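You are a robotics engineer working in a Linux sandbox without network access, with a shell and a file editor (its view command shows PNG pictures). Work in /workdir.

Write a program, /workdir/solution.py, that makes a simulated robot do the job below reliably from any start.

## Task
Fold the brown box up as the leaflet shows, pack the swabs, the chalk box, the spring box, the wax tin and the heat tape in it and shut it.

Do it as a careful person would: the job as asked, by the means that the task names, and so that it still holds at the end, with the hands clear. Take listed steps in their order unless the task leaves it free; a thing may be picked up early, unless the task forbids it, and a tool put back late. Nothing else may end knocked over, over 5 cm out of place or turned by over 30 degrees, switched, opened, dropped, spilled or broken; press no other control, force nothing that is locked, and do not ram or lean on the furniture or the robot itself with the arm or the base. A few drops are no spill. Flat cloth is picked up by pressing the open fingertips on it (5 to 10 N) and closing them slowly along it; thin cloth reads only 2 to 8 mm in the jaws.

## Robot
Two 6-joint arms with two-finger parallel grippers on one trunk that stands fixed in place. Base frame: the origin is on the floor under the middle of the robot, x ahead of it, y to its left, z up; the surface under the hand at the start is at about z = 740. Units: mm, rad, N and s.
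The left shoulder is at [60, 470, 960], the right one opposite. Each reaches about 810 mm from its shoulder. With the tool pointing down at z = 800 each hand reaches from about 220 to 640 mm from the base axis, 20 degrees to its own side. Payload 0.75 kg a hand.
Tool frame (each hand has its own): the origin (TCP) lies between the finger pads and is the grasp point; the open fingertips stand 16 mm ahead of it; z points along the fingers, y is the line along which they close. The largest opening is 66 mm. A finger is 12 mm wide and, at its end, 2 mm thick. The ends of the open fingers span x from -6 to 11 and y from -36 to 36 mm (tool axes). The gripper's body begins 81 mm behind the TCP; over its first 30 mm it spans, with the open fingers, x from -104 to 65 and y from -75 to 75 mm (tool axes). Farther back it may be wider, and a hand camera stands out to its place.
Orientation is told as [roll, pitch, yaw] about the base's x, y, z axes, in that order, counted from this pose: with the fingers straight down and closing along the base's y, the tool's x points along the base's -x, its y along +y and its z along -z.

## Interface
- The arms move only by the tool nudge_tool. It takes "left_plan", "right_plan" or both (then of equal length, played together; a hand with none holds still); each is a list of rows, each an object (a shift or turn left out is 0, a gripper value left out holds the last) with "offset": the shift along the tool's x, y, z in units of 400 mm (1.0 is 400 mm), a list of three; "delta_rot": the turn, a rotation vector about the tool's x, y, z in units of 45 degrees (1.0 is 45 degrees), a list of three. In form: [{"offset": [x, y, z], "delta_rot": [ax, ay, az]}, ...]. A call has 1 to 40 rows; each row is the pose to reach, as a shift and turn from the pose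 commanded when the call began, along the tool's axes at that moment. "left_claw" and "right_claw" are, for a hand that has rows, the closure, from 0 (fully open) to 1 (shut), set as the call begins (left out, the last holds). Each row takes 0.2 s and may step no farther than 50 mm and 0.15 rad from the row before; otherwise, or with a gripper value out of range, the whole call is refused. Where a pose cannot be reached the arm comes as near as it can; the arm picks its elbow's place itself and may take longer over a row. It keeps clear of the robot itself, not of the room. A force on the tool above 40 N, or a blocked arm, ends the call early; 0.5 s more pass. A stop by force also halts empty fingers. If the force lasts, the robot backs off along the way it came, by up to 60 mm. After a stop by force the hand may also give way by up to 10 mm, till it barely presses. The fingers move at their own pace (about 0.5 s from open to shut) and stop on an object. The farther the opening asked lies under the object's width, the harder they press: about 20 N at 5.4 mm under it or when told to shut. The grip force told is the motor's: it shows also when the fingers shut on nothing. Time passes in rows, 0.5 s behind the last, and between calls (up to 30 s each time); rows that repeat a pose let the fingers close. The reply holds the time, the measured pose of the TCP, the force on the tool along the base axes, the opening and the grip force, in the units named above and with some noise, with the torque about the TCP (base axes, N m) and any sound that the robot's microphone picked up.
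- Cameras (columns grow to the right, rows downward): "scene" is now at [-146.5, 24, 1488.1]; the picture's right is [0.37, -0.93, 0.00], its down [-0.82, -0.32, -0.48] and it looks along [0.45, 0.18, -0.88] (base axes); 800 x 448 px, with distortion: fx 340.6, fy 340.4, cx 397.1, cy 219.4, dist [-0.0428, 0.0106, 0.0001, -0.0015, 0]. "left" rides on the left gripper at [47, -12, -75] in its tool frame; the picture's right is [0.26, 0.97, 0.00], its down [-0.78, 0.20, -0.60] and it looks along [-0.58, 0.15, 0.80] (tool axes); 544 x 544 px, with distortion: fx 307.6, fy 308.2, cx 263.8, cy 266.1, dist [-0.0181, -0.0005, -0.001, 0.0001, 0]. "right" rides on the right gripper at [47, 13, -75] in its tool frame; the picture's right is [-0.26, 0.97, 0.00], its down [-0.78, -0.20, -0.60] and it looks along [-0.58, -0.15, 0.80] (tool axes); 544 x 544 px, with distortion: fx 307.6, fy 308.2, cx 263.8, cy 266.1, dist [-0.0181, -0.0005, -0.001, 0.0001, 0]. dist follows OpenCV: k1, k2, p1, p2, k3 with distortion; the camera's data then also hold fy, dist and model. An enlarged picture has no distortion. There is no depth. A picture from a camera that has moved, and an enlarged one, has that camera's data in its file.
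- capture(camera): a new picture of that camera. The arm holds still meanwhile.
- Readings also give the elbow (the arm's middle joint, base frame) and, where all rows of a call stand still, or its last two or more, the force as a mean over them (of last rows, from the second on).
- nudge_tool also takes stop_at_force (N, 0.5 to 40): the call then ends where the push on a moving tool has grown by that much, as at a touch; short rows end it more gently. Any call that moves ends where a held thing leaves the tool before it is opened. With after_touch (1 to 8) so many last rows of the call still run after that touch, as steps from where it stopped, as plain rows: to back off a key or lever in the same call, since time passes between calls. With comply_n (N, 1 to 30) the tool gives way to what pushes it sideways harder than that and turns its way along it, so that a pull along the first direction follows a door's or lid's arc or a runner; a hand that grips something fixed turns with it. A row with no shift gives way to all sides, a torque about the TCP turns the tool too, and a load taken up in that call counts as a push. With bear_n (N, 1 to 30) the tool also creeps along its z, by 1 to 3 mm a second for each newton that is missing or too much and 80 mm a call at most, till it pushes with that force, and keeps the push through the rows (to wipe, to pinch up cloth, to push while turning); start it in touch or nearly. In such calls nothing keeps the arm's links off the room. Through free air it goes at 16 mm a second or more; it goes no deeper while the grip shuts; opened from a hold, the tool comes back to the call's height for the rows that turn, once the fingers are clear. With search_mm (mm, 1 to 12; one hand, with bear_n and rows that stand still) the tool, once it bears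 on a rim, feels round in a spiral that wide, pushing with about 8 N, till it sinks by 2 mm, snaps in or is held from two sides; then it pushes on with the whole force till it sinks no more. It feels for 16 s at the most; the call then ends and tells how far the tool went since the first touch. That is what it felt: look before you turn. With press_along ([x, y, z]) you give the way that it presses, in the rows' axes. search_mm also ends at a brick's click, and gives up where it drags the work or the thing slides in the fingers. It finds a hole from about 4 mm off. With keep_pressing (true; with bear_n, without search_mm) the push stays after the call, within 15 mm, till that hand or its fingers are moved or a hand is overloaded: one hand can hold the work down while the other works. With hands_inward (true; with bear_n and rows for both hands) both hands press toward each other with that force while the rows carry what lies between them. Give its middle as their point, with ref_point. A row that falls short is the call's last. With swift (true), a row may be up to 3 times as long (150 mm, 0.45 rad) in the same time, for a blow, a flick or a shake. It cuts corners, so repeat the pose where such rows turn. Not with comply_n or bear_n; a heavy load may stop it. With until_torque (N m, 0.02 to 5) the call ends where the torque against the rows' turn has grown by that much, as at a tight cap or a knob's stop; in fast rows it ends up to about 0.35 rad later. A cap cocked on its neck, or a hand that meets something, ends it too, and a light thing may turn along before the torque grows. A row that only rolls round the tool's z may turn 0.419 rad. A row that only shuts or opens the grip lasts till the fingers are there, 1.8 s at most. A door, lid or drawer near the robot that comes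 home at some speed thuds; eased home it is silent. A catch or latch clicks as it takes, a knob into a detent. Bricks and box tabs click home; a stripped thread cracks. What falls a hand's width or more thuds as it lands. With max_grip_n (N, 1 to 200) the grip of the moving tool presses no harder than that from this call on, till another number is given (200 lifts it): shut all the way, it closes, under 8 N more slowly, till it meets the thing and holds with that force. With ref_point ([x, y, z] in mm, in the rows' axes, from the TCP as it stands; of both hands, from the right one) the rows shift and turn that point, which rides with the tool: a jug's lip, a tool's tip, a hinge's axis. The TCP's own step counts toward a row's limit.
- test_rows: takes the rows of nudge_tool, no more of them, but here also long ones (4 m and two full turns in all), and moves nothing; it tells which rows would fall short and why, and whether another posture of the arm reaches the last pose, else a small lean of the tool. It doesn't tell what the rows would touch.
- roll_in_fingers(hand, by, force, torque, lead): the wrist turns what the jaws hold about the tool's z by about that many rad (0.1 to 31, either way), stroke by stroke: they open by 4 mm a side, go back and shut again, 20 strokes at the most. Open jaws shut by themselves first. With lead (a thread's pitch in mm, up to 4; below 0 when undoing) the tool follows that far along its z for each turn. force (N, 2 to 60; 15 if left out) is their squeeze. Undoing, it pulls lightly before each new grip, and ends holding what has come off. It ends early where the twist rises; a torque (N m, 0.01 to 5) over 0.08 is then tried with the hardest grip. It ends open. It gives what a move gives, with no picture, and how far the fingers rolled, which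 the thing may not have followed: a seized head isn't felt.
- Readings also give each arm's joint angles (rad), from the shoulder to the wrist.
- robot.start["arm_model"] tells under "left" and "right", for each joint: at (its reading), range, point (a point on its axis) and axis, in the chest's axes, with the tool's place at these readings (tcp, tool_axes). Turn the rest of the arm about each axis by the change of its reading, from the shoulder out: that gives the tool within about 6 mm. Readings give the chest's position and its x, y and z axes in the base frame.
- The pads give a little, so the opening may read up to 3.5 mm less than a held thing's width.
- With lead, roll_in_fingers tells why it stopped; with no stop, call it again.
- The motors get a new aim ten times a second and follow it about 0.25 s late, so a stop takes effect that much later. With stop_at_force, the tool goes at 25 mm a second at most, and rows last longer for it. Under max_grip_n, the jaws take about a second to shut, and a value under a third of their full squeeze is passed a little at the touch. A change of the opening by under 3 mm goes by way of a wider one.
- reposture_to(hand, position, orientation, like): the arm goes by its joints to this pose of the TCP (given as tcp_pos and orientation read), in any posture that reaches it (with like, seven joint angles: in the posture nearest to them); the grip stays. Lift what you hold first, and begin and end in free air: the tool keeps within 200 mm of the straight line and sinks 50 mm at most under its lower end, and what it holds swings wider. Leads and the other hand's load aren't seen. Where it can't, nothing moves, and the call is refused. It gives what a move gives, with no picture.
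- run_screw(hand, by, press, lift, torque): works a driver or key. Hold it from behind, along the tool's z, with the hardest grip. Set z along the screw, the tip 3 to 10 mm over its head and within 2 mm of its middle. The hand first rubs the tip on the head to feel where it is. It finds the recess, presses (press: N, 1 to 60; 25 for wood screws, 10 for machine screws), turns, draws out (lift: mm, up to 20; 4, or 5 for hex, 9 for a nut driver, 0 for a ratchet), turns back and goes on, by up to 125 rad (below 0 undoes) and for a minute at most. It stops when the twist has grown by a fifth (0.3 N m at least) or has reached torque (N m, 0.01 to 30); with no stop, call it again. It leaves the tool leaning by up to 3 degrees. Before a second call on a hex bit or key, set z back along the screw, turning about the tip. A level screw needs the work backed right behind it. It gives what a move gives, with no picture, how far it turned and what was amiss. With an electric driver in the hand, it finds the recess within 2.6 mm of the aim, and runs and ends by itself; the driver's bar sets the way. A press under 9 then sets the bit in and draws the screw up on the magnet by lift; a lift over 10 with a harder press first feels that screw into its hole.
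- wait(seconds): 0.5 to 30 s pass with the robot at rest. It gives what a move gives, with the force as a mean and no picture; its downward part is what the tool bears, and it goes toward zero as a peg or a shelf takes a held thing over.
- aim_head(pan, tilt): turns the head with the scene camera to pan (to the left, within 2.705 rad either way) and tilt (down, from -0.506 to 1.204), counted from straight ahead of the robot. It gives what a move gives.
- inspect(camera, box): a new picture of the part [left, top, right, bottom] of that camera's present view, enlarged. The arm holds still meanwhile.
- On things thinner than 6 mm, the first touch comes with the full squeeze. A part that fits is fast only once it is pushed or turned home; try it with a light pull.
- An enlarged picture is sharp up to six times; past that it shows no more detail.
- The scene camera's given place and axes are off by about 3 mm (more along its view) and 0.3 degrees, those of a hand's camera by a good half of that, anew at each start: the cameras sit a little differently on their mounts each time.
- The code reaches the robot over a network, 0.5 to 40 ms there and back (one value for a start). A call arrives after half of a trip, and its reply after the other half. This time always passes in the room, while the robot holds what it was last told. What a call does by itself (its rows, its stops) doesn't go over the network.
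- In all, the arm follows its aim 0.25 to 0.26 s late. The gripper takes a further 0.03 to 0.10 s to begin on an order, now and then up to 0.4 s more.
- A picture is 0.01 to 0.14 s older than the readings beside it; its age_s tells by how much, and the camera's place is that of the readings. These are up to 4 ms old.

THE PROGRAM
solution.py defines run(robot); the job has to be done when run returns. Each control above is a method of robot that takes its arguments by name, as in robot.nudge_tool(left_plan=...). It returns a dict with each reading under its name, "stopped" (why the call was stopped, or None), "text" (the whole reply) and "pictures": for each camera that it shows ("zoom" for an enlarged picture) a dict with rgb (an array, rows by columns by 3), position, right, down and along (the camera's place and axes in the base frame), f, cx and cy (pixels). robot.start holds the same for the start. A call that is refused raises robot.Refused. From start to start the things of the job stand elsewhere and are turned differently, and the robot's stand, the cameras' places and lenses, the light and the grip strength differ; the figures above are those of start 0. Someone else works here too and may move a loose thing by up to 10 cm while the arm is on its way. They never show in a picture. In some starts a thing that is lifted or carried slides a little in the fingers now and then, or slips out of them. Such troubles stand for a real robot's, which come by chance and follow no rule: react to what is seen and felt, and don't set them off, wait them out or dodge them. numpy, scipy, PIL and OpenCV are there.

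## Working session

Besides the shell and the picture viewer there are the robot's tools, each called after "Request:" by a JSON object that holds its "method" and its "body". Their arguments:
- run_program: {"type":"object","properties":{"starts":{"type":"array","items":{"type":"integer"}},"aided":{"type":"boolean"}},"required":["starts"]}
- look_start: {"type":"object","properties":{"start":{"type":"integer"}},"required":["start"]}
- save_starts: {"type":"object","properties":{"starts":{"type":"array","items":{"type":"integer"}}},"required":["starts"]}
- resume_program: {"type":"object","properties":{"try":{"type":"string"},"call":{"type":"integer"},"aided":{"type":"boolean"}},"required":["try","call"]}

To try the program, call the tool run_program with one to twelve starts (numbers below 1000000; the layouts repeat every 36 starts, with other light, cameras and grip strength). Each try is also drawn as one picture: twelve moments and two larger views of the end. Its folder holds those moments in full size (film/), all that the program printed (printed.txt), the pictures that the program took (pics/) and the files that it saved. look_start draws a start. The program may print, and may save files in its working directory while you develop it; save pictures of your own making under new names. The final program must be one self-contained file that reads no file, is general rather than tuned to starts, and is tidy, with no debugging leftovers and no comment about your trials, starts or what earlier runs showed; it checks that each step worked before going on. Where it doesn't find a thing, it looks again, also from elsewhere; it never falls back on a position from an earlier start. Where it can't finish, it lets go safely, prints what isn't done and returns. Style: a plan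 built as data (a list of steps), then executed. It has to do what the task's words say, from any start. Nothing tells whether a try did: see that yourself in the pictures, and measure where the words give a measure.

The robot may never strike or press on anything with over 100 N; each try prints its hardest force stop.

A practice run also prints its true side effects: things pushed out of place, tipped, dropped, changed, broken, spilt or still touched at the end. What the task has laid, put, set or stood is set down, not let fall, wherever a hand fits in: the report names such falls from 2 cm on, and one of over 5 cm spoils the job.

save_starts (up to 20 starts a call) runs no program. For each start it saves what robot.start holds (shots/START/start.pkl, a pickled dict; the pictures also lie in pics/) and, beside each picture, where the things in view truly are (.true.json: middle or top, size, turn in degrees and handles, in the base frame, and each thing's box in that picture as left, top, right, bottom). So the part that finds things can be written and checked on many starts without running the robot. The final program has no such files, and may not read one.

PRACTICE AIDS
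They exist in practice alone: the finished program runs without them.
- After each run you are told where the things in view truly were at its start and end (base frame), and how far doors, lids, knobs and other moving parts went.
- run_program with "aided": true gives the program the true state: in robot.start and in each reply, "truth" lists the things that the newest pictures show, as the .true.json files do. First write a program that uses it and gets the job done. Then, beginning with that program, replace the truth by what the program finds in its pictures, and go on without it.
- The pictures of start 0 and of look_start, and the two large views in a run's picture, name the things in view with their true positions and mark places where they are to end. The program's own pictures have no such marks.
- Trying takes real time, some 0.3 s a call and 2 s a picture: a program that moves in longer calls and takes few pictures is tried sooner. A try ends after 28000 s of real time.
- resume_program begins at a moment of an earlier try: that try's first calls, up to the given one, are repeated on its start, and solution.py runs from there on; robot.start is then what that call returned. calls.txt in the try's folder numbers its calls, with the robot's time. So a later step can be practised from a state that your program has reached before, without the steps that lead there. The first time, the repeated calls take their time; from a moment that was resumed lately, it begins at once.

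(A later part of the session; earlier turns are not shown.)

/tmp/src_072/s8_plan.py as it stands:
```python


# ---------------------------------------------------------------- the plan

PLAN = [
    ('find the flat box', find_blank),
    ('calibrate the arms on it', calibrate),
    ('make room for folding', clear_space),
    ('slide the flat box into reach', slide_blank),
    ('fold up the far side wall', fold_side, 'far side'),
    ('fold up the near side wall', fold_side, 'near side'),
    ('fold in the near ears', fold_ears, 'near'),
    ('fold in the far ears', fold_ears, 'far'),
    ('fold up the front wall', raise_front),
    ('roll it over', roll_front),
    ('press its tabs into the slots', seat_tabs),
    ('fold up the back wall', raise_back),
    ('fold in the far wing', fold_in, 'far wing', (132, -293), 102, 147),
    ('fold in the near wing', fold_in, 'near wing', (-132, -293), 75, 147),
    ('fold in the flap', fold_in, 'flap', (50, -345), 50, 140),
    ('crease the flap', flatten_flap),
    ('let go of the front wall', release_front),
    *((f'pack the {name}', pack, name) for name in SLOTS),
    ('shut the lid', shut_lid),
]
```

View /tmp/a.jpg

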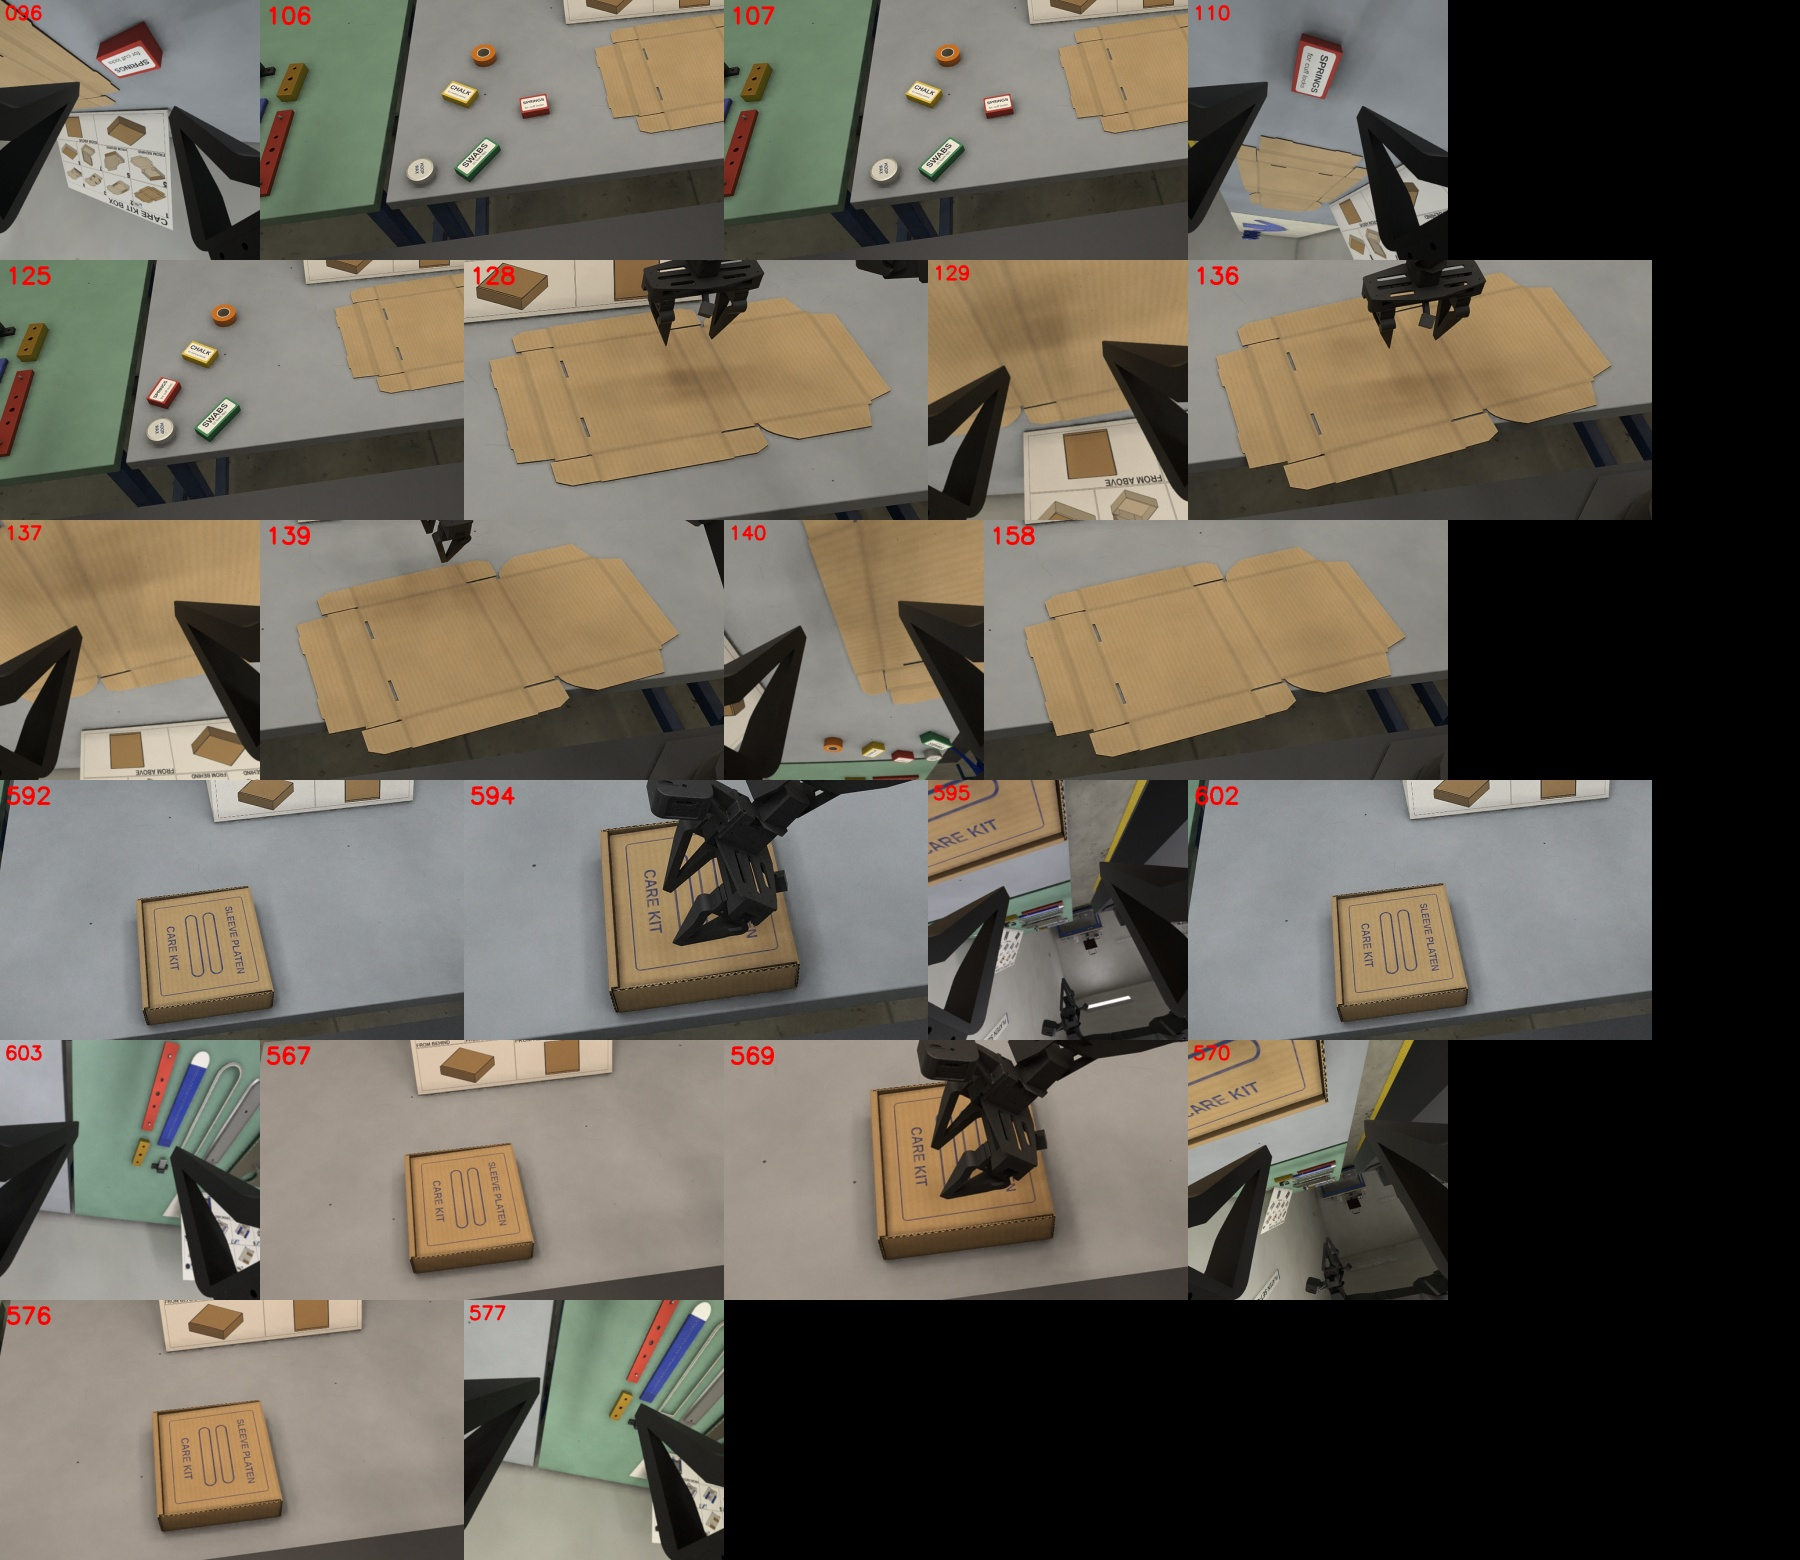

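```bash
cd /workdir && wc -l src/*.py && cat src/s5_fold.py
```

```text
  130 src/s1_kin.py
  327 src/s2_arm.py
  283 src/s3_vision.py
  187 src/s4_job.py
  378 src/s5_fold.py
  212 src/s6_lid.py
  321 src/s7_things.py
   76 src/s8_plan.py
 1914 total
# ---------------------------------------------------------------- folding

SIDES_POSE = (414, -212, 0)        # here the right hand reaches both side walls
ROLL_X = 18                        # where the left hand rolls the front wall; it leaves room for the right one
STEEP = 60                         # from this angle on, the jaws can take a wall from above
ROLLED = dict(zip(FRONT, (90, 70, 110)))


def easiest(arm, place, rot):
    """The tool axes, or the same with the fingers swapped, whichever twists the wrist less."""
    options = [(abs(q[5]), k) for k in (1, -1) for q in [arm.posture(place, rot * (k, k, 1))] if q is not None]
    if not options:
        raise Unreachable(f'the {arm.name} hand cannot reach {np.round(place)}')
    return rot * (min(options)[1], min(options)[1], 1)


def hover(job, arm, pose_for, width=OPEN, unsure=()):
    """Goes to pose_for() and measures the box from there; follows it if it has been moved meanwhile."""
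    for _ in range(3):
        arm.travel(*pose_for(), width=width)
        if job.track(arm, unsure) < 15:
            return
    raise Failed('the box does not stay in its place')


def pin(job, arm, x, y, lean, toward, force=17, width=OPEN):
    """Holds a flat part of the box down with both fingertips, side by side across the box."""
    def pose(z):
        yaw = job.box.pose[2] + toward
        return job.box.at(x, y, z), downward(yaw, lean, yaw)

    arm.work_with()
    if arm.push.any():
        if norm(arm.pose[0] - pose(CARD)[0]) < 25:
            return
        lift_off(arm)
    hover(job, arm, lambda: pose(80), width)
    arm.press(*pose(CARD + 5 * sind(lean)), force)


def lift_off(arm, height=80):
    arm.shift(Z * (TABLE + height - arm.aim[0][2]), speed=120, push=0 * Z)


def slide_blank(job, slack=14):
    """Slides the flat box, with two fingertips on its middle, to where the far side wall is in reach."""
    arm = job.right
    for _ in range(4):
        way = np.r_[SIDES_POSE[:2] - job.box.pose[:2], 0] - X * (8 + 0.9 * max(job.box.pose[2], 0))
        if abs(way[0]) < slack and abs(way[1]) < 2 * slack:
            return
        pin(job, arm, 0, -70, 0, 0, force=10)
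        arm.shift(way, push=arm.push + 3 * unit(way))
        lift_off(arm)
        job.box.pose[:2] += way[:2]
        job.track(arm)
    raise Failed('the flat box does not slide into reach')


class Crease:
    """The right hand's work on an outer panel that is hinged to a part lying flat.

    Places are (out, up) from the crease; a roll tilts the hand about the crease, over the flat part.
    """

    def __init__(self, job, name, spot, length):
        self.job, self.arm, self.name, self.spot, self.length = job, job.right, name, np.r_[spot, 0], length
        self.arm.work_with()
        self.side = 1
        self.side = np.sign(easiest(self.arm, self.at(0, 20), self.rot(0))[:, 1] @ self.out)

    @property
    def out(self):
        return self.job.box.rot @ PANELS[self.name][2]

    @property
    def angle(self):
        return self.job.box.angles[self.name]

    def at(self, out, up):
        return self.job.box.at(*self.spot) + self.out * out + Z * up

    def rot(self, roll):
        return frame(self.out * sind(roll) - Z * cosd(roll), self.side * (self.out * cosd(roll) + Z * sind(roll)))

    def pose(self, out, up, roll):
        return self.at(out, up), self.rot(roll)

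    def measure(self, expected, *unknown):
        self.job.box.angles[self.name] = expected
        self.job.track(self.arm, (self.name,), unknown)

    def stroke(self, first, roll):
        """One fingertip holds the flat part down while the other takes the panel up by its edge."""
        arm, middle, flat = self.arm, self.length + 3 - OPEN / 2, self.angle < 6
        arm.work_with()
        arm.move(self.pose(middle + 3, 30, first))
        arm.press(*self.pose(middle, 1.8, first), 24)
        arm.shift(-3 * self.out, width=28, push=arm.push - 4 * self.out, grip=13 if flat else 9)
        arm.work_with(-self.side * (arm.width / 2 + 1))
        heel = arm.aim[0] - self.out * (0 if flat else 4)
        arm.move((heel, self.rot(roll)), spin=22)
        self.job.wait(1)
        arm.stay(push=-5 * Z)
        arm.move((heel + 8 * Z, self.rot(0.6 * roll)), width=OPEN, push=0 * Z)
        arm.work_with()
        arm.move(self.pose(self.length - 25, 55, 0), grip=200, spin=40)
        arm.regain_aim()
        self.measure(12 if flat else 31)

    def prise(self, enough):
        """Raises the panel stroke by stroke till it stays above the angle `enough`."""
        hover(self.job, self.arm, lambda: self.pose(self.length - 25, 80, 0))
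        if self.angle > STEEP:
            return
        for first in (-2, -2, -2, -4, -3, -5, -2, -4, -3):
            self.stroke(*((first, 22) if self.angle < 6 else (-2, 43)))
            if self.angle > enough:
                return
        raise Failed(f'the {self.name} does not come up')

    def grip(self):
        """Takes the raised panel between the jaws; the working point is then on the crease."""
        arm, height = self.arm, self.length * sind(self.angle)
        if self.angle > STEEP:
            up = self.length - 22
            arm.approach(self.pose(5, up, -10))
            arm.stay(width=0)
        else:
            out, up = self.length * cosd(self.angle) - 0.27 * height + 4, self.length - height + 3
            arm.work_with(self.side * (out / 2 + 5))
            arm.approach(self.pose(out + 11, 35, -15), self.pose(out + 3, 12, -15), self.pose(out, 3, -15), width=out + 11)
            arm.work_with()
            arm.stay(width=0)
            arm.move(self.pose(8, up, -10), speed=30)
        check(arm.width > 1, f'the {self.name} is not between the jaws')
        arm.work_with(z=up)

    def let_go(self):
        self.arm.work_with()
        self.arm.move(self.pose(-5, self.length - 5, 10), self.pose(-15, 90, 0), width=OPEN, spin=40, push=0 * Z)


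def fold_side(job, name):
    """Raises a side wall, draws the box straight by it, and bends it far enough over to stay up."""
    slide_blank(job, 22)
    crease, arm = Crease(job, name, (PANELS[name][1][0], -40), 48.2), job.right
    crease.prise(24)
    crease.grip()
    job.box.pose = np.array(SIDES_POSE, float)
    arm.approach(crease.pose(0, 2.5, 0))
    arm.move(crease.pose(0, 2.5, 48), push=-6 * Z)
    job.wait(8)
    arm.move(crease.pose(0, 2.5, 0), spin=40, push=0 * Z)
    crease.let_go()
    crease.measure(78)
    check(crease.angle > 65, f'the {name} does not stay up')


def hold_blank(job, name):
    """The left hand holds the front flap down, out of the way of the work on this panel."""
    if not job.left.push.any():
        slide_blank(job, 22)
    pin(job, job.left, 58 if 'near' in name else -40, 180, 35, -90)


def square_up(job, name):
    """Presses a side wall inward with the shut fingertips, so far that it springs back to a right angle."""
    hold_blank(job, name)
    crease, arm = Crease(job, name, PANELS[name][1][:2], 48.2), job.right

    def pose(angle):
        return crease.pose(41 * cosd(angle) + 4 * sind(angle), 1.5 + 41 * sind(angle) - 1.5 * cosd(angle), 0)

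    hover(job, arm, lambda: crease.pose(22, 85, 0), width=0)
    for force in (22, 23, 26):
        arm.approach(crease.pose(22, 85, 0), crease.pose(22, 42, 0))
        arm.move(*[pose(angle) for angle in np.linspace(85, 153, 7)], speed=40)
        arm.stay(push=-force * Z - 5 * crease.out)
        job.wait(5)
        arm.move(pose(120), crease.pose(-10, 85, 0), push=0 * Z)
        crease.measure(90, *(name.replace('side', ear) for ear in ('front ear', 'back ear')))
        if crease.angle > 88.5:
            return
    raise Failed(f'the {name} does not stay upright')


def fold_ear(job, name):
    """Takes an upright ear between the jaws and turns it inward about its crease, so far that it stays square."""
    arm, (across, along), over, rest = job.right, np.sign(PANELS[name][1][:2]), 157, 91

    def pose(angle, up=25):
        way = job.box.rot @ (-across * sind(angle), along * cosd(angle), 0)
        return job.box.at(108 * across, 93.2 * along, up) + 44 * way, frame(way * 0.18 - Z, across * np.cross(way, Z))

    hold_blank(job, name)
    start = job.box.angles[name]
    arm.work_with()
    hover(job, arm, lambda: pose(start, 85), width=38)
    arm.approach(pose(start))
    arm.stay(width=0)
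    check(arm.width > 1, f'the {name} is not between the jaws')
    arm.move(*[pose(angle) for angle in np.linspace(start, over, 12)], spin=42)
    job.wait(5 if across < 0 else 10)
    check(arm.width > 1, f'the {name} has slipped from the jaws')
    arm.move(*[pose(angle) for angle in np.linspace(over - 10, rest, 5)], spin=42)
    job.box.angles[name] = rest
    arm.move(pose(rest, 85), width=38, speed=90)
    if along > 0:
        arm.shift(-90 * Y, speed=150)


def leaning(job, lean, way=-1):
    """Tool axes that close along the box, with the fingers leaning toward its lid or (`way` 1) its front."""
    return downward(job.box.pose[2], lean, job.box.pose[2] + 90 * way)


def on_edge(job, panels, angles, lean, depth=13, flank=24):
    """The pose with a fingertip on the outside of the last of the panels, `depth` from its free edge.

    While the panel lies flatter than the finger's face, which slants by `flank`, that edge rests on the face.
    """
    box = Box(job.box.pose, {**job.box.angles, **dict(zip(panels, angles))})
    (rot, shift), (_, _, away, outline) = box.frames()[panels[-1]], PANELS[panels[-1]]
    slope = max(sum(angles), 90 + flank - lean)
    x, y, z = rot[:, 1] * outline[1, 1] + shift - depth * (cosd(slope) * box.rot @ away + sind(slope) * Z)
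    return np.array([x, y, max(z, TABLE + 3)]), leaning(job, lean, -away[1])


def on_finger(job, panels, angles):
    """Like on_edge, for the pad of the lower finger of an open hand."""
    return on_edge(job, panels, angles, 56, 28, 0)


def hold_floor(job):
    pin(job, job.right, 0, -58, 35, 90, force=20, width=36)


def slide_box(job):
    """The right hand drags the box to where the left one reaches it, and goes on holding its floor down."""
    arm, pose = job.right, job.rolling_pose

    def lean(angle, force):
        yaw = job.box.pose[2] + 90
        arm.move((arm.aim[0], downward(yaw, angle, yaw)), push=-8 * Z)
        arm.accept_place()
        arm.stay(push=-force * Z)

    hold_floor(job)
    if norm(pose - job.box.pose) < 12:
        return
    lean(-12, 10)
    for _ in range(3):
        before, (place, rot) = job.box, arm.aim
        if norm(pose - before.pose) < 10:
            break
        job.box = Box(pose, before.angles)
        spin = job.box.rot @ before.rot.T
        goal = job.box.at(0, 0) + spin @ (place - before.at(0, 0))
        arm.move((goal, spin @ rot), push=-10 * Z + 4 * unit(goal - place), speed=50)
        arm.accept_place()
        arm.stay(push=-10 * Z)
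        job.track()
    lean(35, 20)
    check(norm(pose - job.box.pose) < 20, 'the box does not slide to its place')


def raise_front(job):
    """The right hand tilts the box by a side wall; a left finger goes under the front wall and takes it up."""
    if job.box.angles['front wall'] > 30:
        return
    arm, side = job.left, Crease(job, 'near side', (-106.5, 30), 48.2)
    if arm.push.any():
        lift_off(arm)
    arm.work_with(OPEN / 2)
    arm.travel(job.box.at(0, 235, 75), leaning(job, 56), width=OPEN)
    hover(job, side.arm, lambda: side.pose(5, 85, -10), width=40)
    side.grip()
    side.arm.move(side.pose(-4, 55, 10), speed=40)
    place, rot = on_finger(job, FRONT, (12, 0, 0))
    arm.approach((place + 55 * job.box.rot[:, 1], rot))
    arm.move((place, rot), speed=40)
    side.arm.move(side.pose(0, 3, 0), speed=40)
    side.let_go()
    hold_floor(job)
    arm.move(*[on_finger(job, FRONT, (front, 10, 5)) for front in range(10, 91, 10)], speed=45)
    job.wait(2)
    arm.move(*[on_finger(job, FRONT, (front, 0, 0)) for front in (80, 60, 40, 30)], speed=80)
    arm.shift(60 * job.box.rot[:, 1] + 25 * Z, speed=80)
    job.box.angles.update(zip(FRONT, (42, 6, 3)))
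    job.track(arm, FRONT[:2], FRONT[:1])
    arm.shift(150 * Y + 50 * Z, speed=150)
    check(job.box.angles['front wall'] > 30, 'the front wall does not stay up')


def curl_front(job, width=50):
    """The inner finger of the left hand rights the front wall and rolls the inner wall over the ears."""
    arm, ahead = job.left, job.box.rot[:, 1]
    arm.work_with(-width / 2 - 1)
    hover(job, arm, lambda: (job.box.at(ROLL_X, 190, 100), leaning(job, 25)), width, FRONT)
    start, curl = job.box.angles['front wall'], job.box.angles['wall top'] + job.box.angles['inner wall']

    def pose(front, bend, lean, depth, off=0):
        bend = max(bend, curl)
        top = min(0.83 * bend, 90)
        place, rot = on_edge(job, FRONT, (front, top, bend - top), lean, depth)
        return place + ROLL_X * job.box.rot[:, 0] + off * ahead, rot

    arm.approach(pose(start, curl, 25, 17, off=12))
    arm.move(*[pose(front, curl + 14, 25, 17) for front in np.linspace(start, 90, 5)], speed=45, push=-2 * ahead)
    arm.move(*[pose(90, bend, 34 - 0.23 * bend, 15) for bend in np.linspace(38, 106, 7)],
             speed=30, push=-4 * Z - 2 * ahead)
    arm.move(*[pose(90, 90 + bend, 12 - bend / 6, 16 - bend / 8) for bend in (25, 35, 45, 55, 65, 70)],
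             speed=30, push=-8 * Z + 2 * ahead)
    arm.work_with()


def catch_front(job, width=42):
    """Takes up a roll that has sprung back: the outer finger rights the wall, the inner one bends it down."""
    arm = job.left

    def pose(y, z, lean):
        return job.box.at(ROLL_X, y, z), leaning(job, lean)

    arm.work_with(width / 2)
    hover(job, arm, lambda: pose(175, 85, 40), width, FRONT)
    height = max(30, 38 * sind(job.box.angles['front wall']))
    arm.move(pose(137, height, 40), pose(98, height, 40), pose(98, 26, 12), speed=30)
    arm.work_with()
    arm.move(pose(87, 14, 4), width=32, push=-8 * Z)


def roll_front(job):
    """Rolls the inner wall over the ears and presses it against them with the left jaws."""
    slide_box(job)
    arm, angles = job.left, job.box.angles
    if angles['front wall'] > 75:      # only its tabs keep it that upright
        angles.update(ROLLED)
    (catch_front if angles['wall top'] + angles['inner wall'] > 72 else curl_front)(job)
    arm.move((job.box.at(ROLL_X, 88, 10), leaning(job, 0)), speed=5, width=0, grip=7, push=0 * Z)
    for lean in (14, 0) * 10:      # rocking frees the tabs where they catch on the floor
        height, pull = (10, 7) if arm.width > 16 else (16, 0)
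        arm.move((job.box.at(ROLL_X, 92, height), leaning(job, lean)), width=0, grip=40, push=pull * job.box.rot[:, 1])
        if arm.width < 11 and not lean:
            break
    check(7.3 < arm.width < 11, 'the inner wall does not lie against the ears')
    arm.move((job.box.at(ROLL_X, 92, 11), leaning(job, 0)), push=-4 * Z)
    job.box.angles.update(ROLLED)


def seat_tabs(job):
    """While the left jaws hold the double wall shut, the right fingertips press its top and so the tabs home."""
    arm, holder = job.right, job.left

    def pose(z, y=91):
        return job.box.at(-80 - 0.5 * (z - 54), y, z), downward(job.box.pose[2] - 55, 27, job.box.pose[2] + 35)

    def home():
        return job.sounds.count('click') >= 2

    if not home() and not holder.push.any():
        roll_front(job)
    if arm.push.any():
        lift_off(arm, 100)
    if not home():
        arm.travel(*pose(100, -30), width=0)
        hover(job, arm, lambda: pose(72, 55), width=0)
        arm.move(pose(62, 85))
        arm.press(*pose(54), 22)
        holder.stay(width=0, grip=6)
        holder.stay(width=30, grip=200)
        arm.move(pose(68), push=0 * Z)
        arm.move(pose(78, 45), pose(100, -40), speed=100)
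    if holder.push.any():
        holder.stay(width=30, grip=200, push=0 * Z)
        lift_off(holder, 85)
    check(home(), 'the tabs have not clicked home')
    job.box.angles.update({**dict(zip(FRONT, (90, 85, 95))), 'near side': 89, 'far side': 89})
```

```bash
cd /workdir && cat src/s4_job.py src/s8_plan.py
```

```text
# ---------------------------------------------------------------- finding the box

PARKED = np.array([0.0, -0.15, 1.75, 0, 1.5, 0])
HEAD = {'pan': -0.15, 'tilt': 0.92}
FRONT, BACK = ('front wall', 'wall top', 'inner wall'), ('back wall', 'lid', 'flap')
CHAINS = [{'back wall': range(0, 91, 6), 'lid': range(0, 91, 6)},      # creases that are searched together
          {'front wall': (0, 25, 46, 52, 58, 90), 'wall top': range(0, 66, 13), 'inner wall': range(0, 66, 13)}]


def downward(yaw, lean=0.0, toward=0.0):
    """Tool axes with the fingers down, closing across `yaw`, and pointing `lean` degrees to the bearing `toward`."""
    return turn((sind(toward), -cosd(toward), 0), lean) @ turn(Z, yaw) @ FINGERS_DOWN


def bearing(arm, place):
    way = place - SHOULDER[arm.name]
    return np.degrees(np.arctan2(way[1], way[0]))


def fingertip_error(arm, views):
    """How far (tool y and z) the open fingers' ends lie from where the arm's camera should see them."""
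    light = np.percentile([view.rgb.mean(-1) for view in views], 70, axis=0)
    place, axes = arm.camera
    ends, steps = [], np.linspace(-5, 5, 101)
    for side in (-1, 1):
        ys = side * (OPEN / 2 - steps)
        local = (np.array([[FINGERTIPS + (x, y, 0) for x in (-1.5, 0, 1.5)] for y in ys]) - place) @ axes
        pixels = views[0].centre + views[0].f * local[..., :2] / local[..., 2:]
        profile = map_coordinates(light, pixels.T[::-1], order=1).mean(0)
        ends.append(ys[np.argmax(profile > (profile[:10].mean() + profile[-10:].mean()) / 2)])
    middle = FINGERTIPS + Y * np.mean(ends)
    return np.clip(place + (middle - place) * OPEN / (ends[1] - ends[0]) - FINGERTIPS, -5, 5) * (0, 1, 1)


class Job(Rig):
    """The robot and what it knows of the box."""

    def __init__(self, robot):
        super().__init__(robot)
        self.box = self.overview = self.table = None
        self.things = things_to_pack()

    @property
    def rolling_pose(self):
        """Where both hands reach the front wall, and the table is under the place that they press."""
        return np.array([max(381, self.table[:, 0].min() + 93), -36, 0], float)

    @property
    def packing_pose(self):
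        """Where the left hand reaches all over the box and the right hand all over its lid."""
        return np.array([max(381, self.table[:, 0].min() + 76), -38, 0], float)

    def obstacles(self, arm):
        """Points on all that the arm must keep clear of."""
        other = self.other(arm)
        return np.vstack([other.hull_at(other.q)] + ([self.box.surface()] if self.box else [])
                         + [thing.outline(z=thing.height) for thing in self.things.values() if thing.pose is not None])

    def park(self, arm):
        arm.work_with()
        if arm.pose[0][2] < TABLE + 110:
            arm.shift(Z * (TABLE + 130 - arm.pose[0][2]), speed=150, push=0 * Z)
        if np.abs(arm.goal - PARKED).max() > 0.05:
            arm.swing(PARKED)

    def park_both(self):
        for arm in self.arms:
            self.park(arm)

    def close_up(self, points):
        """An enlarged picture of the points from the head."""
        pixels = self.overview.project(points)
        size = np.array(self.overview.card.shape[::-1])
        return self.look(part=np.r_[np.clip(pixels.min(0) - 14, 0, size - 40), np.clip(pixels.max(0) + 14, 40, size)])

    def track(self, arm=None, unsure=(), unknown=()):
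        """Measures the box anew from the head and the arm's hand, and returns how far it has moved.

        The angles of the panels in `unsure` are refined, those of the panels in `unknown` are searched for.
        """
        before = self.box
        options = [before] + [before.bent(name, angle) for name in unknown for angle in (0, 45)]
        views = [self.close_up(np.vstack([option.rims() for option in options]))] + ([self.look(arm)] if arm else [])
        box = self._fitted(before, views, unsure, unknown)
        good, bad = sum(view.votes(box) for view in views)
        if good < 60 + 2.5 * bad:
            moved = Box(search_box(self.look(), before, before.pose[2] + np.arange(-45, 46, 3))[1], before.angles)
            views[0] = self.close_up(np.vstack([before.rims(), moved.rims()]))
            box = max(before, box, self._fitted(moved, views, unsure, unknown),
                      key=lambda option: sum(view.votes(option) for view in views) @ (1, -1))
            good, bad = sum(view.votes(box) for view in views)
            check(good > 40 + 1.3 * bad, 'the box does not look as it should')
        self.box = box
        return float(np.linalg.norm(box.rims() - Box(before.pose, box.angles).rims(), axis=1).mean())

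    def _fitted(self, box, views, unsure, unknown):
        searches = ([chain for chain in CHAINS if set(chain) <= set(unknown)]
                    + [{name: range(-78 if 'ear' in name else 0, 118, 3)} for name in unknown if name not in FRONT[1:]])
        for search in searches:
            options = [Box(box.pose, {**box.angles, **dict(zip(search, angles))}) for angles in product(*search.values())]
            box = max(options, key=lambda bent: sum(view.likeness(bent) for view in views)
                      - sum(abs(bent.angles[name] - box.angles[name]) for name in search))
        unsure = (*unknown, *unsure)
        names = [name for name, angle in box.angles.items() if name in unsure or abs(angle) > 5]

        def model(change):
            self.place_camera(views[0])
            views[0].place = views[0].place + np.r_[change[3:5], 0]
            return Box(box.pose + change[:3], {**box.angles, **{n: box.angles[n] + c for n, c in zip(names, change[5:])}})

        spread = [15, 15, 5, 1.5, 1.5] + [25 if name in unsure else 2 for name in names]
        fitted = model(fit_outline(views, model, spread, (14, 10, 7, 5, 3, 2, 1.5, 1)))
        return Box(fitted.pose, {**box.angles, **{name: fitted.angles[name] for name in unsure}})

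    def vantage(self, arm, height, yaw, lean, toward):
        """The posture with this height and attitude (counted from the arm's own bearing) that shows the blank best."""
        arm.work_with()
        outline = self.box.rims(self.overview.silhouette(self.box)[0])
        options = []
        for waist in SIDE[arm.name] * np.arange(-15, 66, 5):
            rot = downward(waist + yaw, lean, waist + toward)
            for radius in range(300, 700, 25):
                place = SHOULDER[arm.name] * (1, 1, 0) + (radius * cosd(waist), radius * sind(waist), TABLE + height)
                body, q = place - 110 * rot[:, 2], arm.posture(place, rot)
                if q is not None and max(place[0], body[0]) < 510 and body[0] > (220 if body[2] > 950 else 300):
                    eye, axes = arm.camera_at(q)
                    x, y, z = ((outline - eye) @ axes).T
                    seen = (np.abs(x) < 0.8 * z) & (y > -0.8 * z) & (y < 0.2 * z - np.abs(x))
                    options.append((np.sum(z[seen] ** -0.7), tuple(q)))
        return np.array(max(options)[1])


def table_outline(view):
    """The outline of the part of the table top that the arms can reach."""
    cells = np.stack(np.meshgrid(np.arange(200, 760, 4), np.arange(-600, 500, 4)), -1)
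    bare = view.from_above(view.table & (view.light > 0.62) | view.card, cells, TABLE) > 0.5
    _, blobs = cv2.connectedComponents(cv2.morphologyEx(bare.astype(np.uint8), cv2.MORPH_OPEN, np.ones((9, 9))))
    largest = 1 + np.argmax(np.bincount(blobs.ravel())[1:])
    return cv2.convexHull(cells[blobs == largest].astype(np.float32))[:, 0]


def find_blank(job):
    """Looks over the table with both arms out of the way and finds the flat box."""
    job.park_both()
    job.call('aim_head', **HEAD)
    job.overview = job.look()
    score, pose = search_box(job.overview, Box((420, -200, 0)), range(-180, 180, 4))
    if score < 0.45:
        raise Failed('the flat box is not in view')
    job.box = Box(pose)
    view = job.close_up(job.box.rims())
    job.box = Box(pose + fit_outline([view], lambda change: Box(pose + change), (10, 10, 3), (8, 5, 3, 2, 1)))
    job.table = table_outline(job.overview)


def calibrate(job):
    """Measures the errors of the joint readings and cameras, with the flat box as the pattern."""
    find_blank(job)
    box, views = job.box, [job.close_up(job.box.rims())]
    for arm in job.arms:
        side = SIDE[arm.name]
        for height, yaw, lean, toward in ((150, 0, 50, 0), (110, 0, 10, 0), (120, 50, 25, 70), (130, 130, 25, 0),
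                                          (240, 60, 5, 180), (130, -50, 20, -60)):
            arm.swing(job.vantage(arm, height, side * yaw, lean, side * toward), width=OPEN)
            arm.stay()
            views.append(job.look(arm))
        job.park(arm)

    def model(change):
        job.head_error = change[3:9]
        for hand, own in zip(job.arms, change[9:].reshape(2, 4, 3)):
            hand.offsets = np.radians(own[:2].ravel())
            hand.camera = CAMERA_PLACE[hand.name] + own[2], exp_rot(np.radians(own[3])) @ CAMERA_AXES[hand.name]
        for each in views:
            job.place_camera(each)
        return Box(box.pose + change[:3])

    spread = [10, 10, 2] + [3] * 3 + [0.3] * 3 + ([2, 1, 1, 4, 3, 3] + [1.5, 1.5, 2] + [0.15] * 3) * 2
    job.box = model(fit_outline(views, model, spread, (20, 20, 14, 10, 7, 5, 3, 2, 1.5, 1, 1)))
    for arm in job.arms:
        own = [view for view in views if view.camera == arm.name]
        if sum(view.votes(job.box) @ (1, -6) < 0 for view in own) > 2:
            job.box = model(np.zeros(len(spread)))
            raise Failed(f'the pictures from the {arm.name} hand do not fit the flat box')
        arm.tips = FINGERTIPS + fingertip_error(arm, own)




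# ---------------------------------------------------------------- the plan

ATTEMPTS = 5
Step = namedtuple('Step', 'text action arguments panels', defaults=((), ()))      # `panels` are those that it bends


def fold_step(text, action, panel):
    return Step(f'{text} the {panel}', action, (panel,), (panel,))


PLAN = [
    Step('find the flat box and calibrate the arms on it', calibrate),
    Step('make room for folding', clear_space),
    Step('slide the flat box into reach', slide_blank),
    fold_step('fold up', fold_side, 'far side'),
    fold_step('fold up', fold_side, 'near side'),
    fold_step('square', square_up, 'near side'),
    fold_step('fold in', fold_ear, 'near back ear'),
    fold_step('fold in', fold_ear, 'near front ear'),
    fold_step('square', square_up, 'far side'),
    fold_step('fold in', fold_ear, 'far back ear'),
    fold_step('fold in', fold_ear, 'far front ear'),
    Step('fold up the front wall', raise_front, (), FRONT),
    Step('roll it over', roll_front, (), FRONT),
    Step('press its tabs into the slots', seat_tabs, (), FRONT),
    Step('fold up the back wall', raise_back, (), BACK),
    Step('fold in the far wing', fold_in, ('far wing', (132, -293), 121, 158, 86), (*BACK, 'far wing')),
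    Step('fold in the near wing', fold_in, ('near wing', (-132, -293), 85, 110, 50), (*BACK, 'near wing')),
    Step('fold in the flap', fold_in, ('flap', (50, -345), 50, 140, 60), BACK),
    Step('crease the flap', flatten_flap, (), BACK),
    Step('let go of the front wall', release_front),
    *(Step(f'pack the {name}', pack, (name,)) for name in SLOTS),
    Step('swing the lid over with its wings inside', swing_lid, (), BACK[:2]),
    Step('press the lid shut', press_lid, (), BACK[:2]),
    Step('take the hands away', Job.park_both),
]


def stand_back(job):
    """Lets go of everything safely and parks both arms."""
    for arm in (job.busy, job.other(job.busy)):
        with suppress(Failed):
            arm.draw_back()
    for arm in sorted(job.arms, key=lambda hand: bool(hand.load)):
        if arm.load:
            unload(job, arm)
        job.park(arm)


def carry_out(job, step):
    """Does a step; after a failure it stands back, looks at the box anew and tries again."""
    for attempt in range(ATTEMPTS):
        try:
            if attempt:
                stand_back(job)
            if attempt and job.box:
                job.track(unknown=step.panels)
            return step.action(job, *step.arguments)
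        except Failed as failure:
            print(f'Could not {step.text}: {failure}.')
    raise Failed(step.text)


def run(robot):
    job = Job(robot)
    for number, step in enumerate(PLAN):
        try:
            carry_out(job, step)
        except Failed:
            with suppress(Failed):
                stand_back(job)
            print('Not done:', '; '.join(step.text for step in PLAN[number:]) + '.')
            return
    print('Done: the box is folded, packed and shut.')
```

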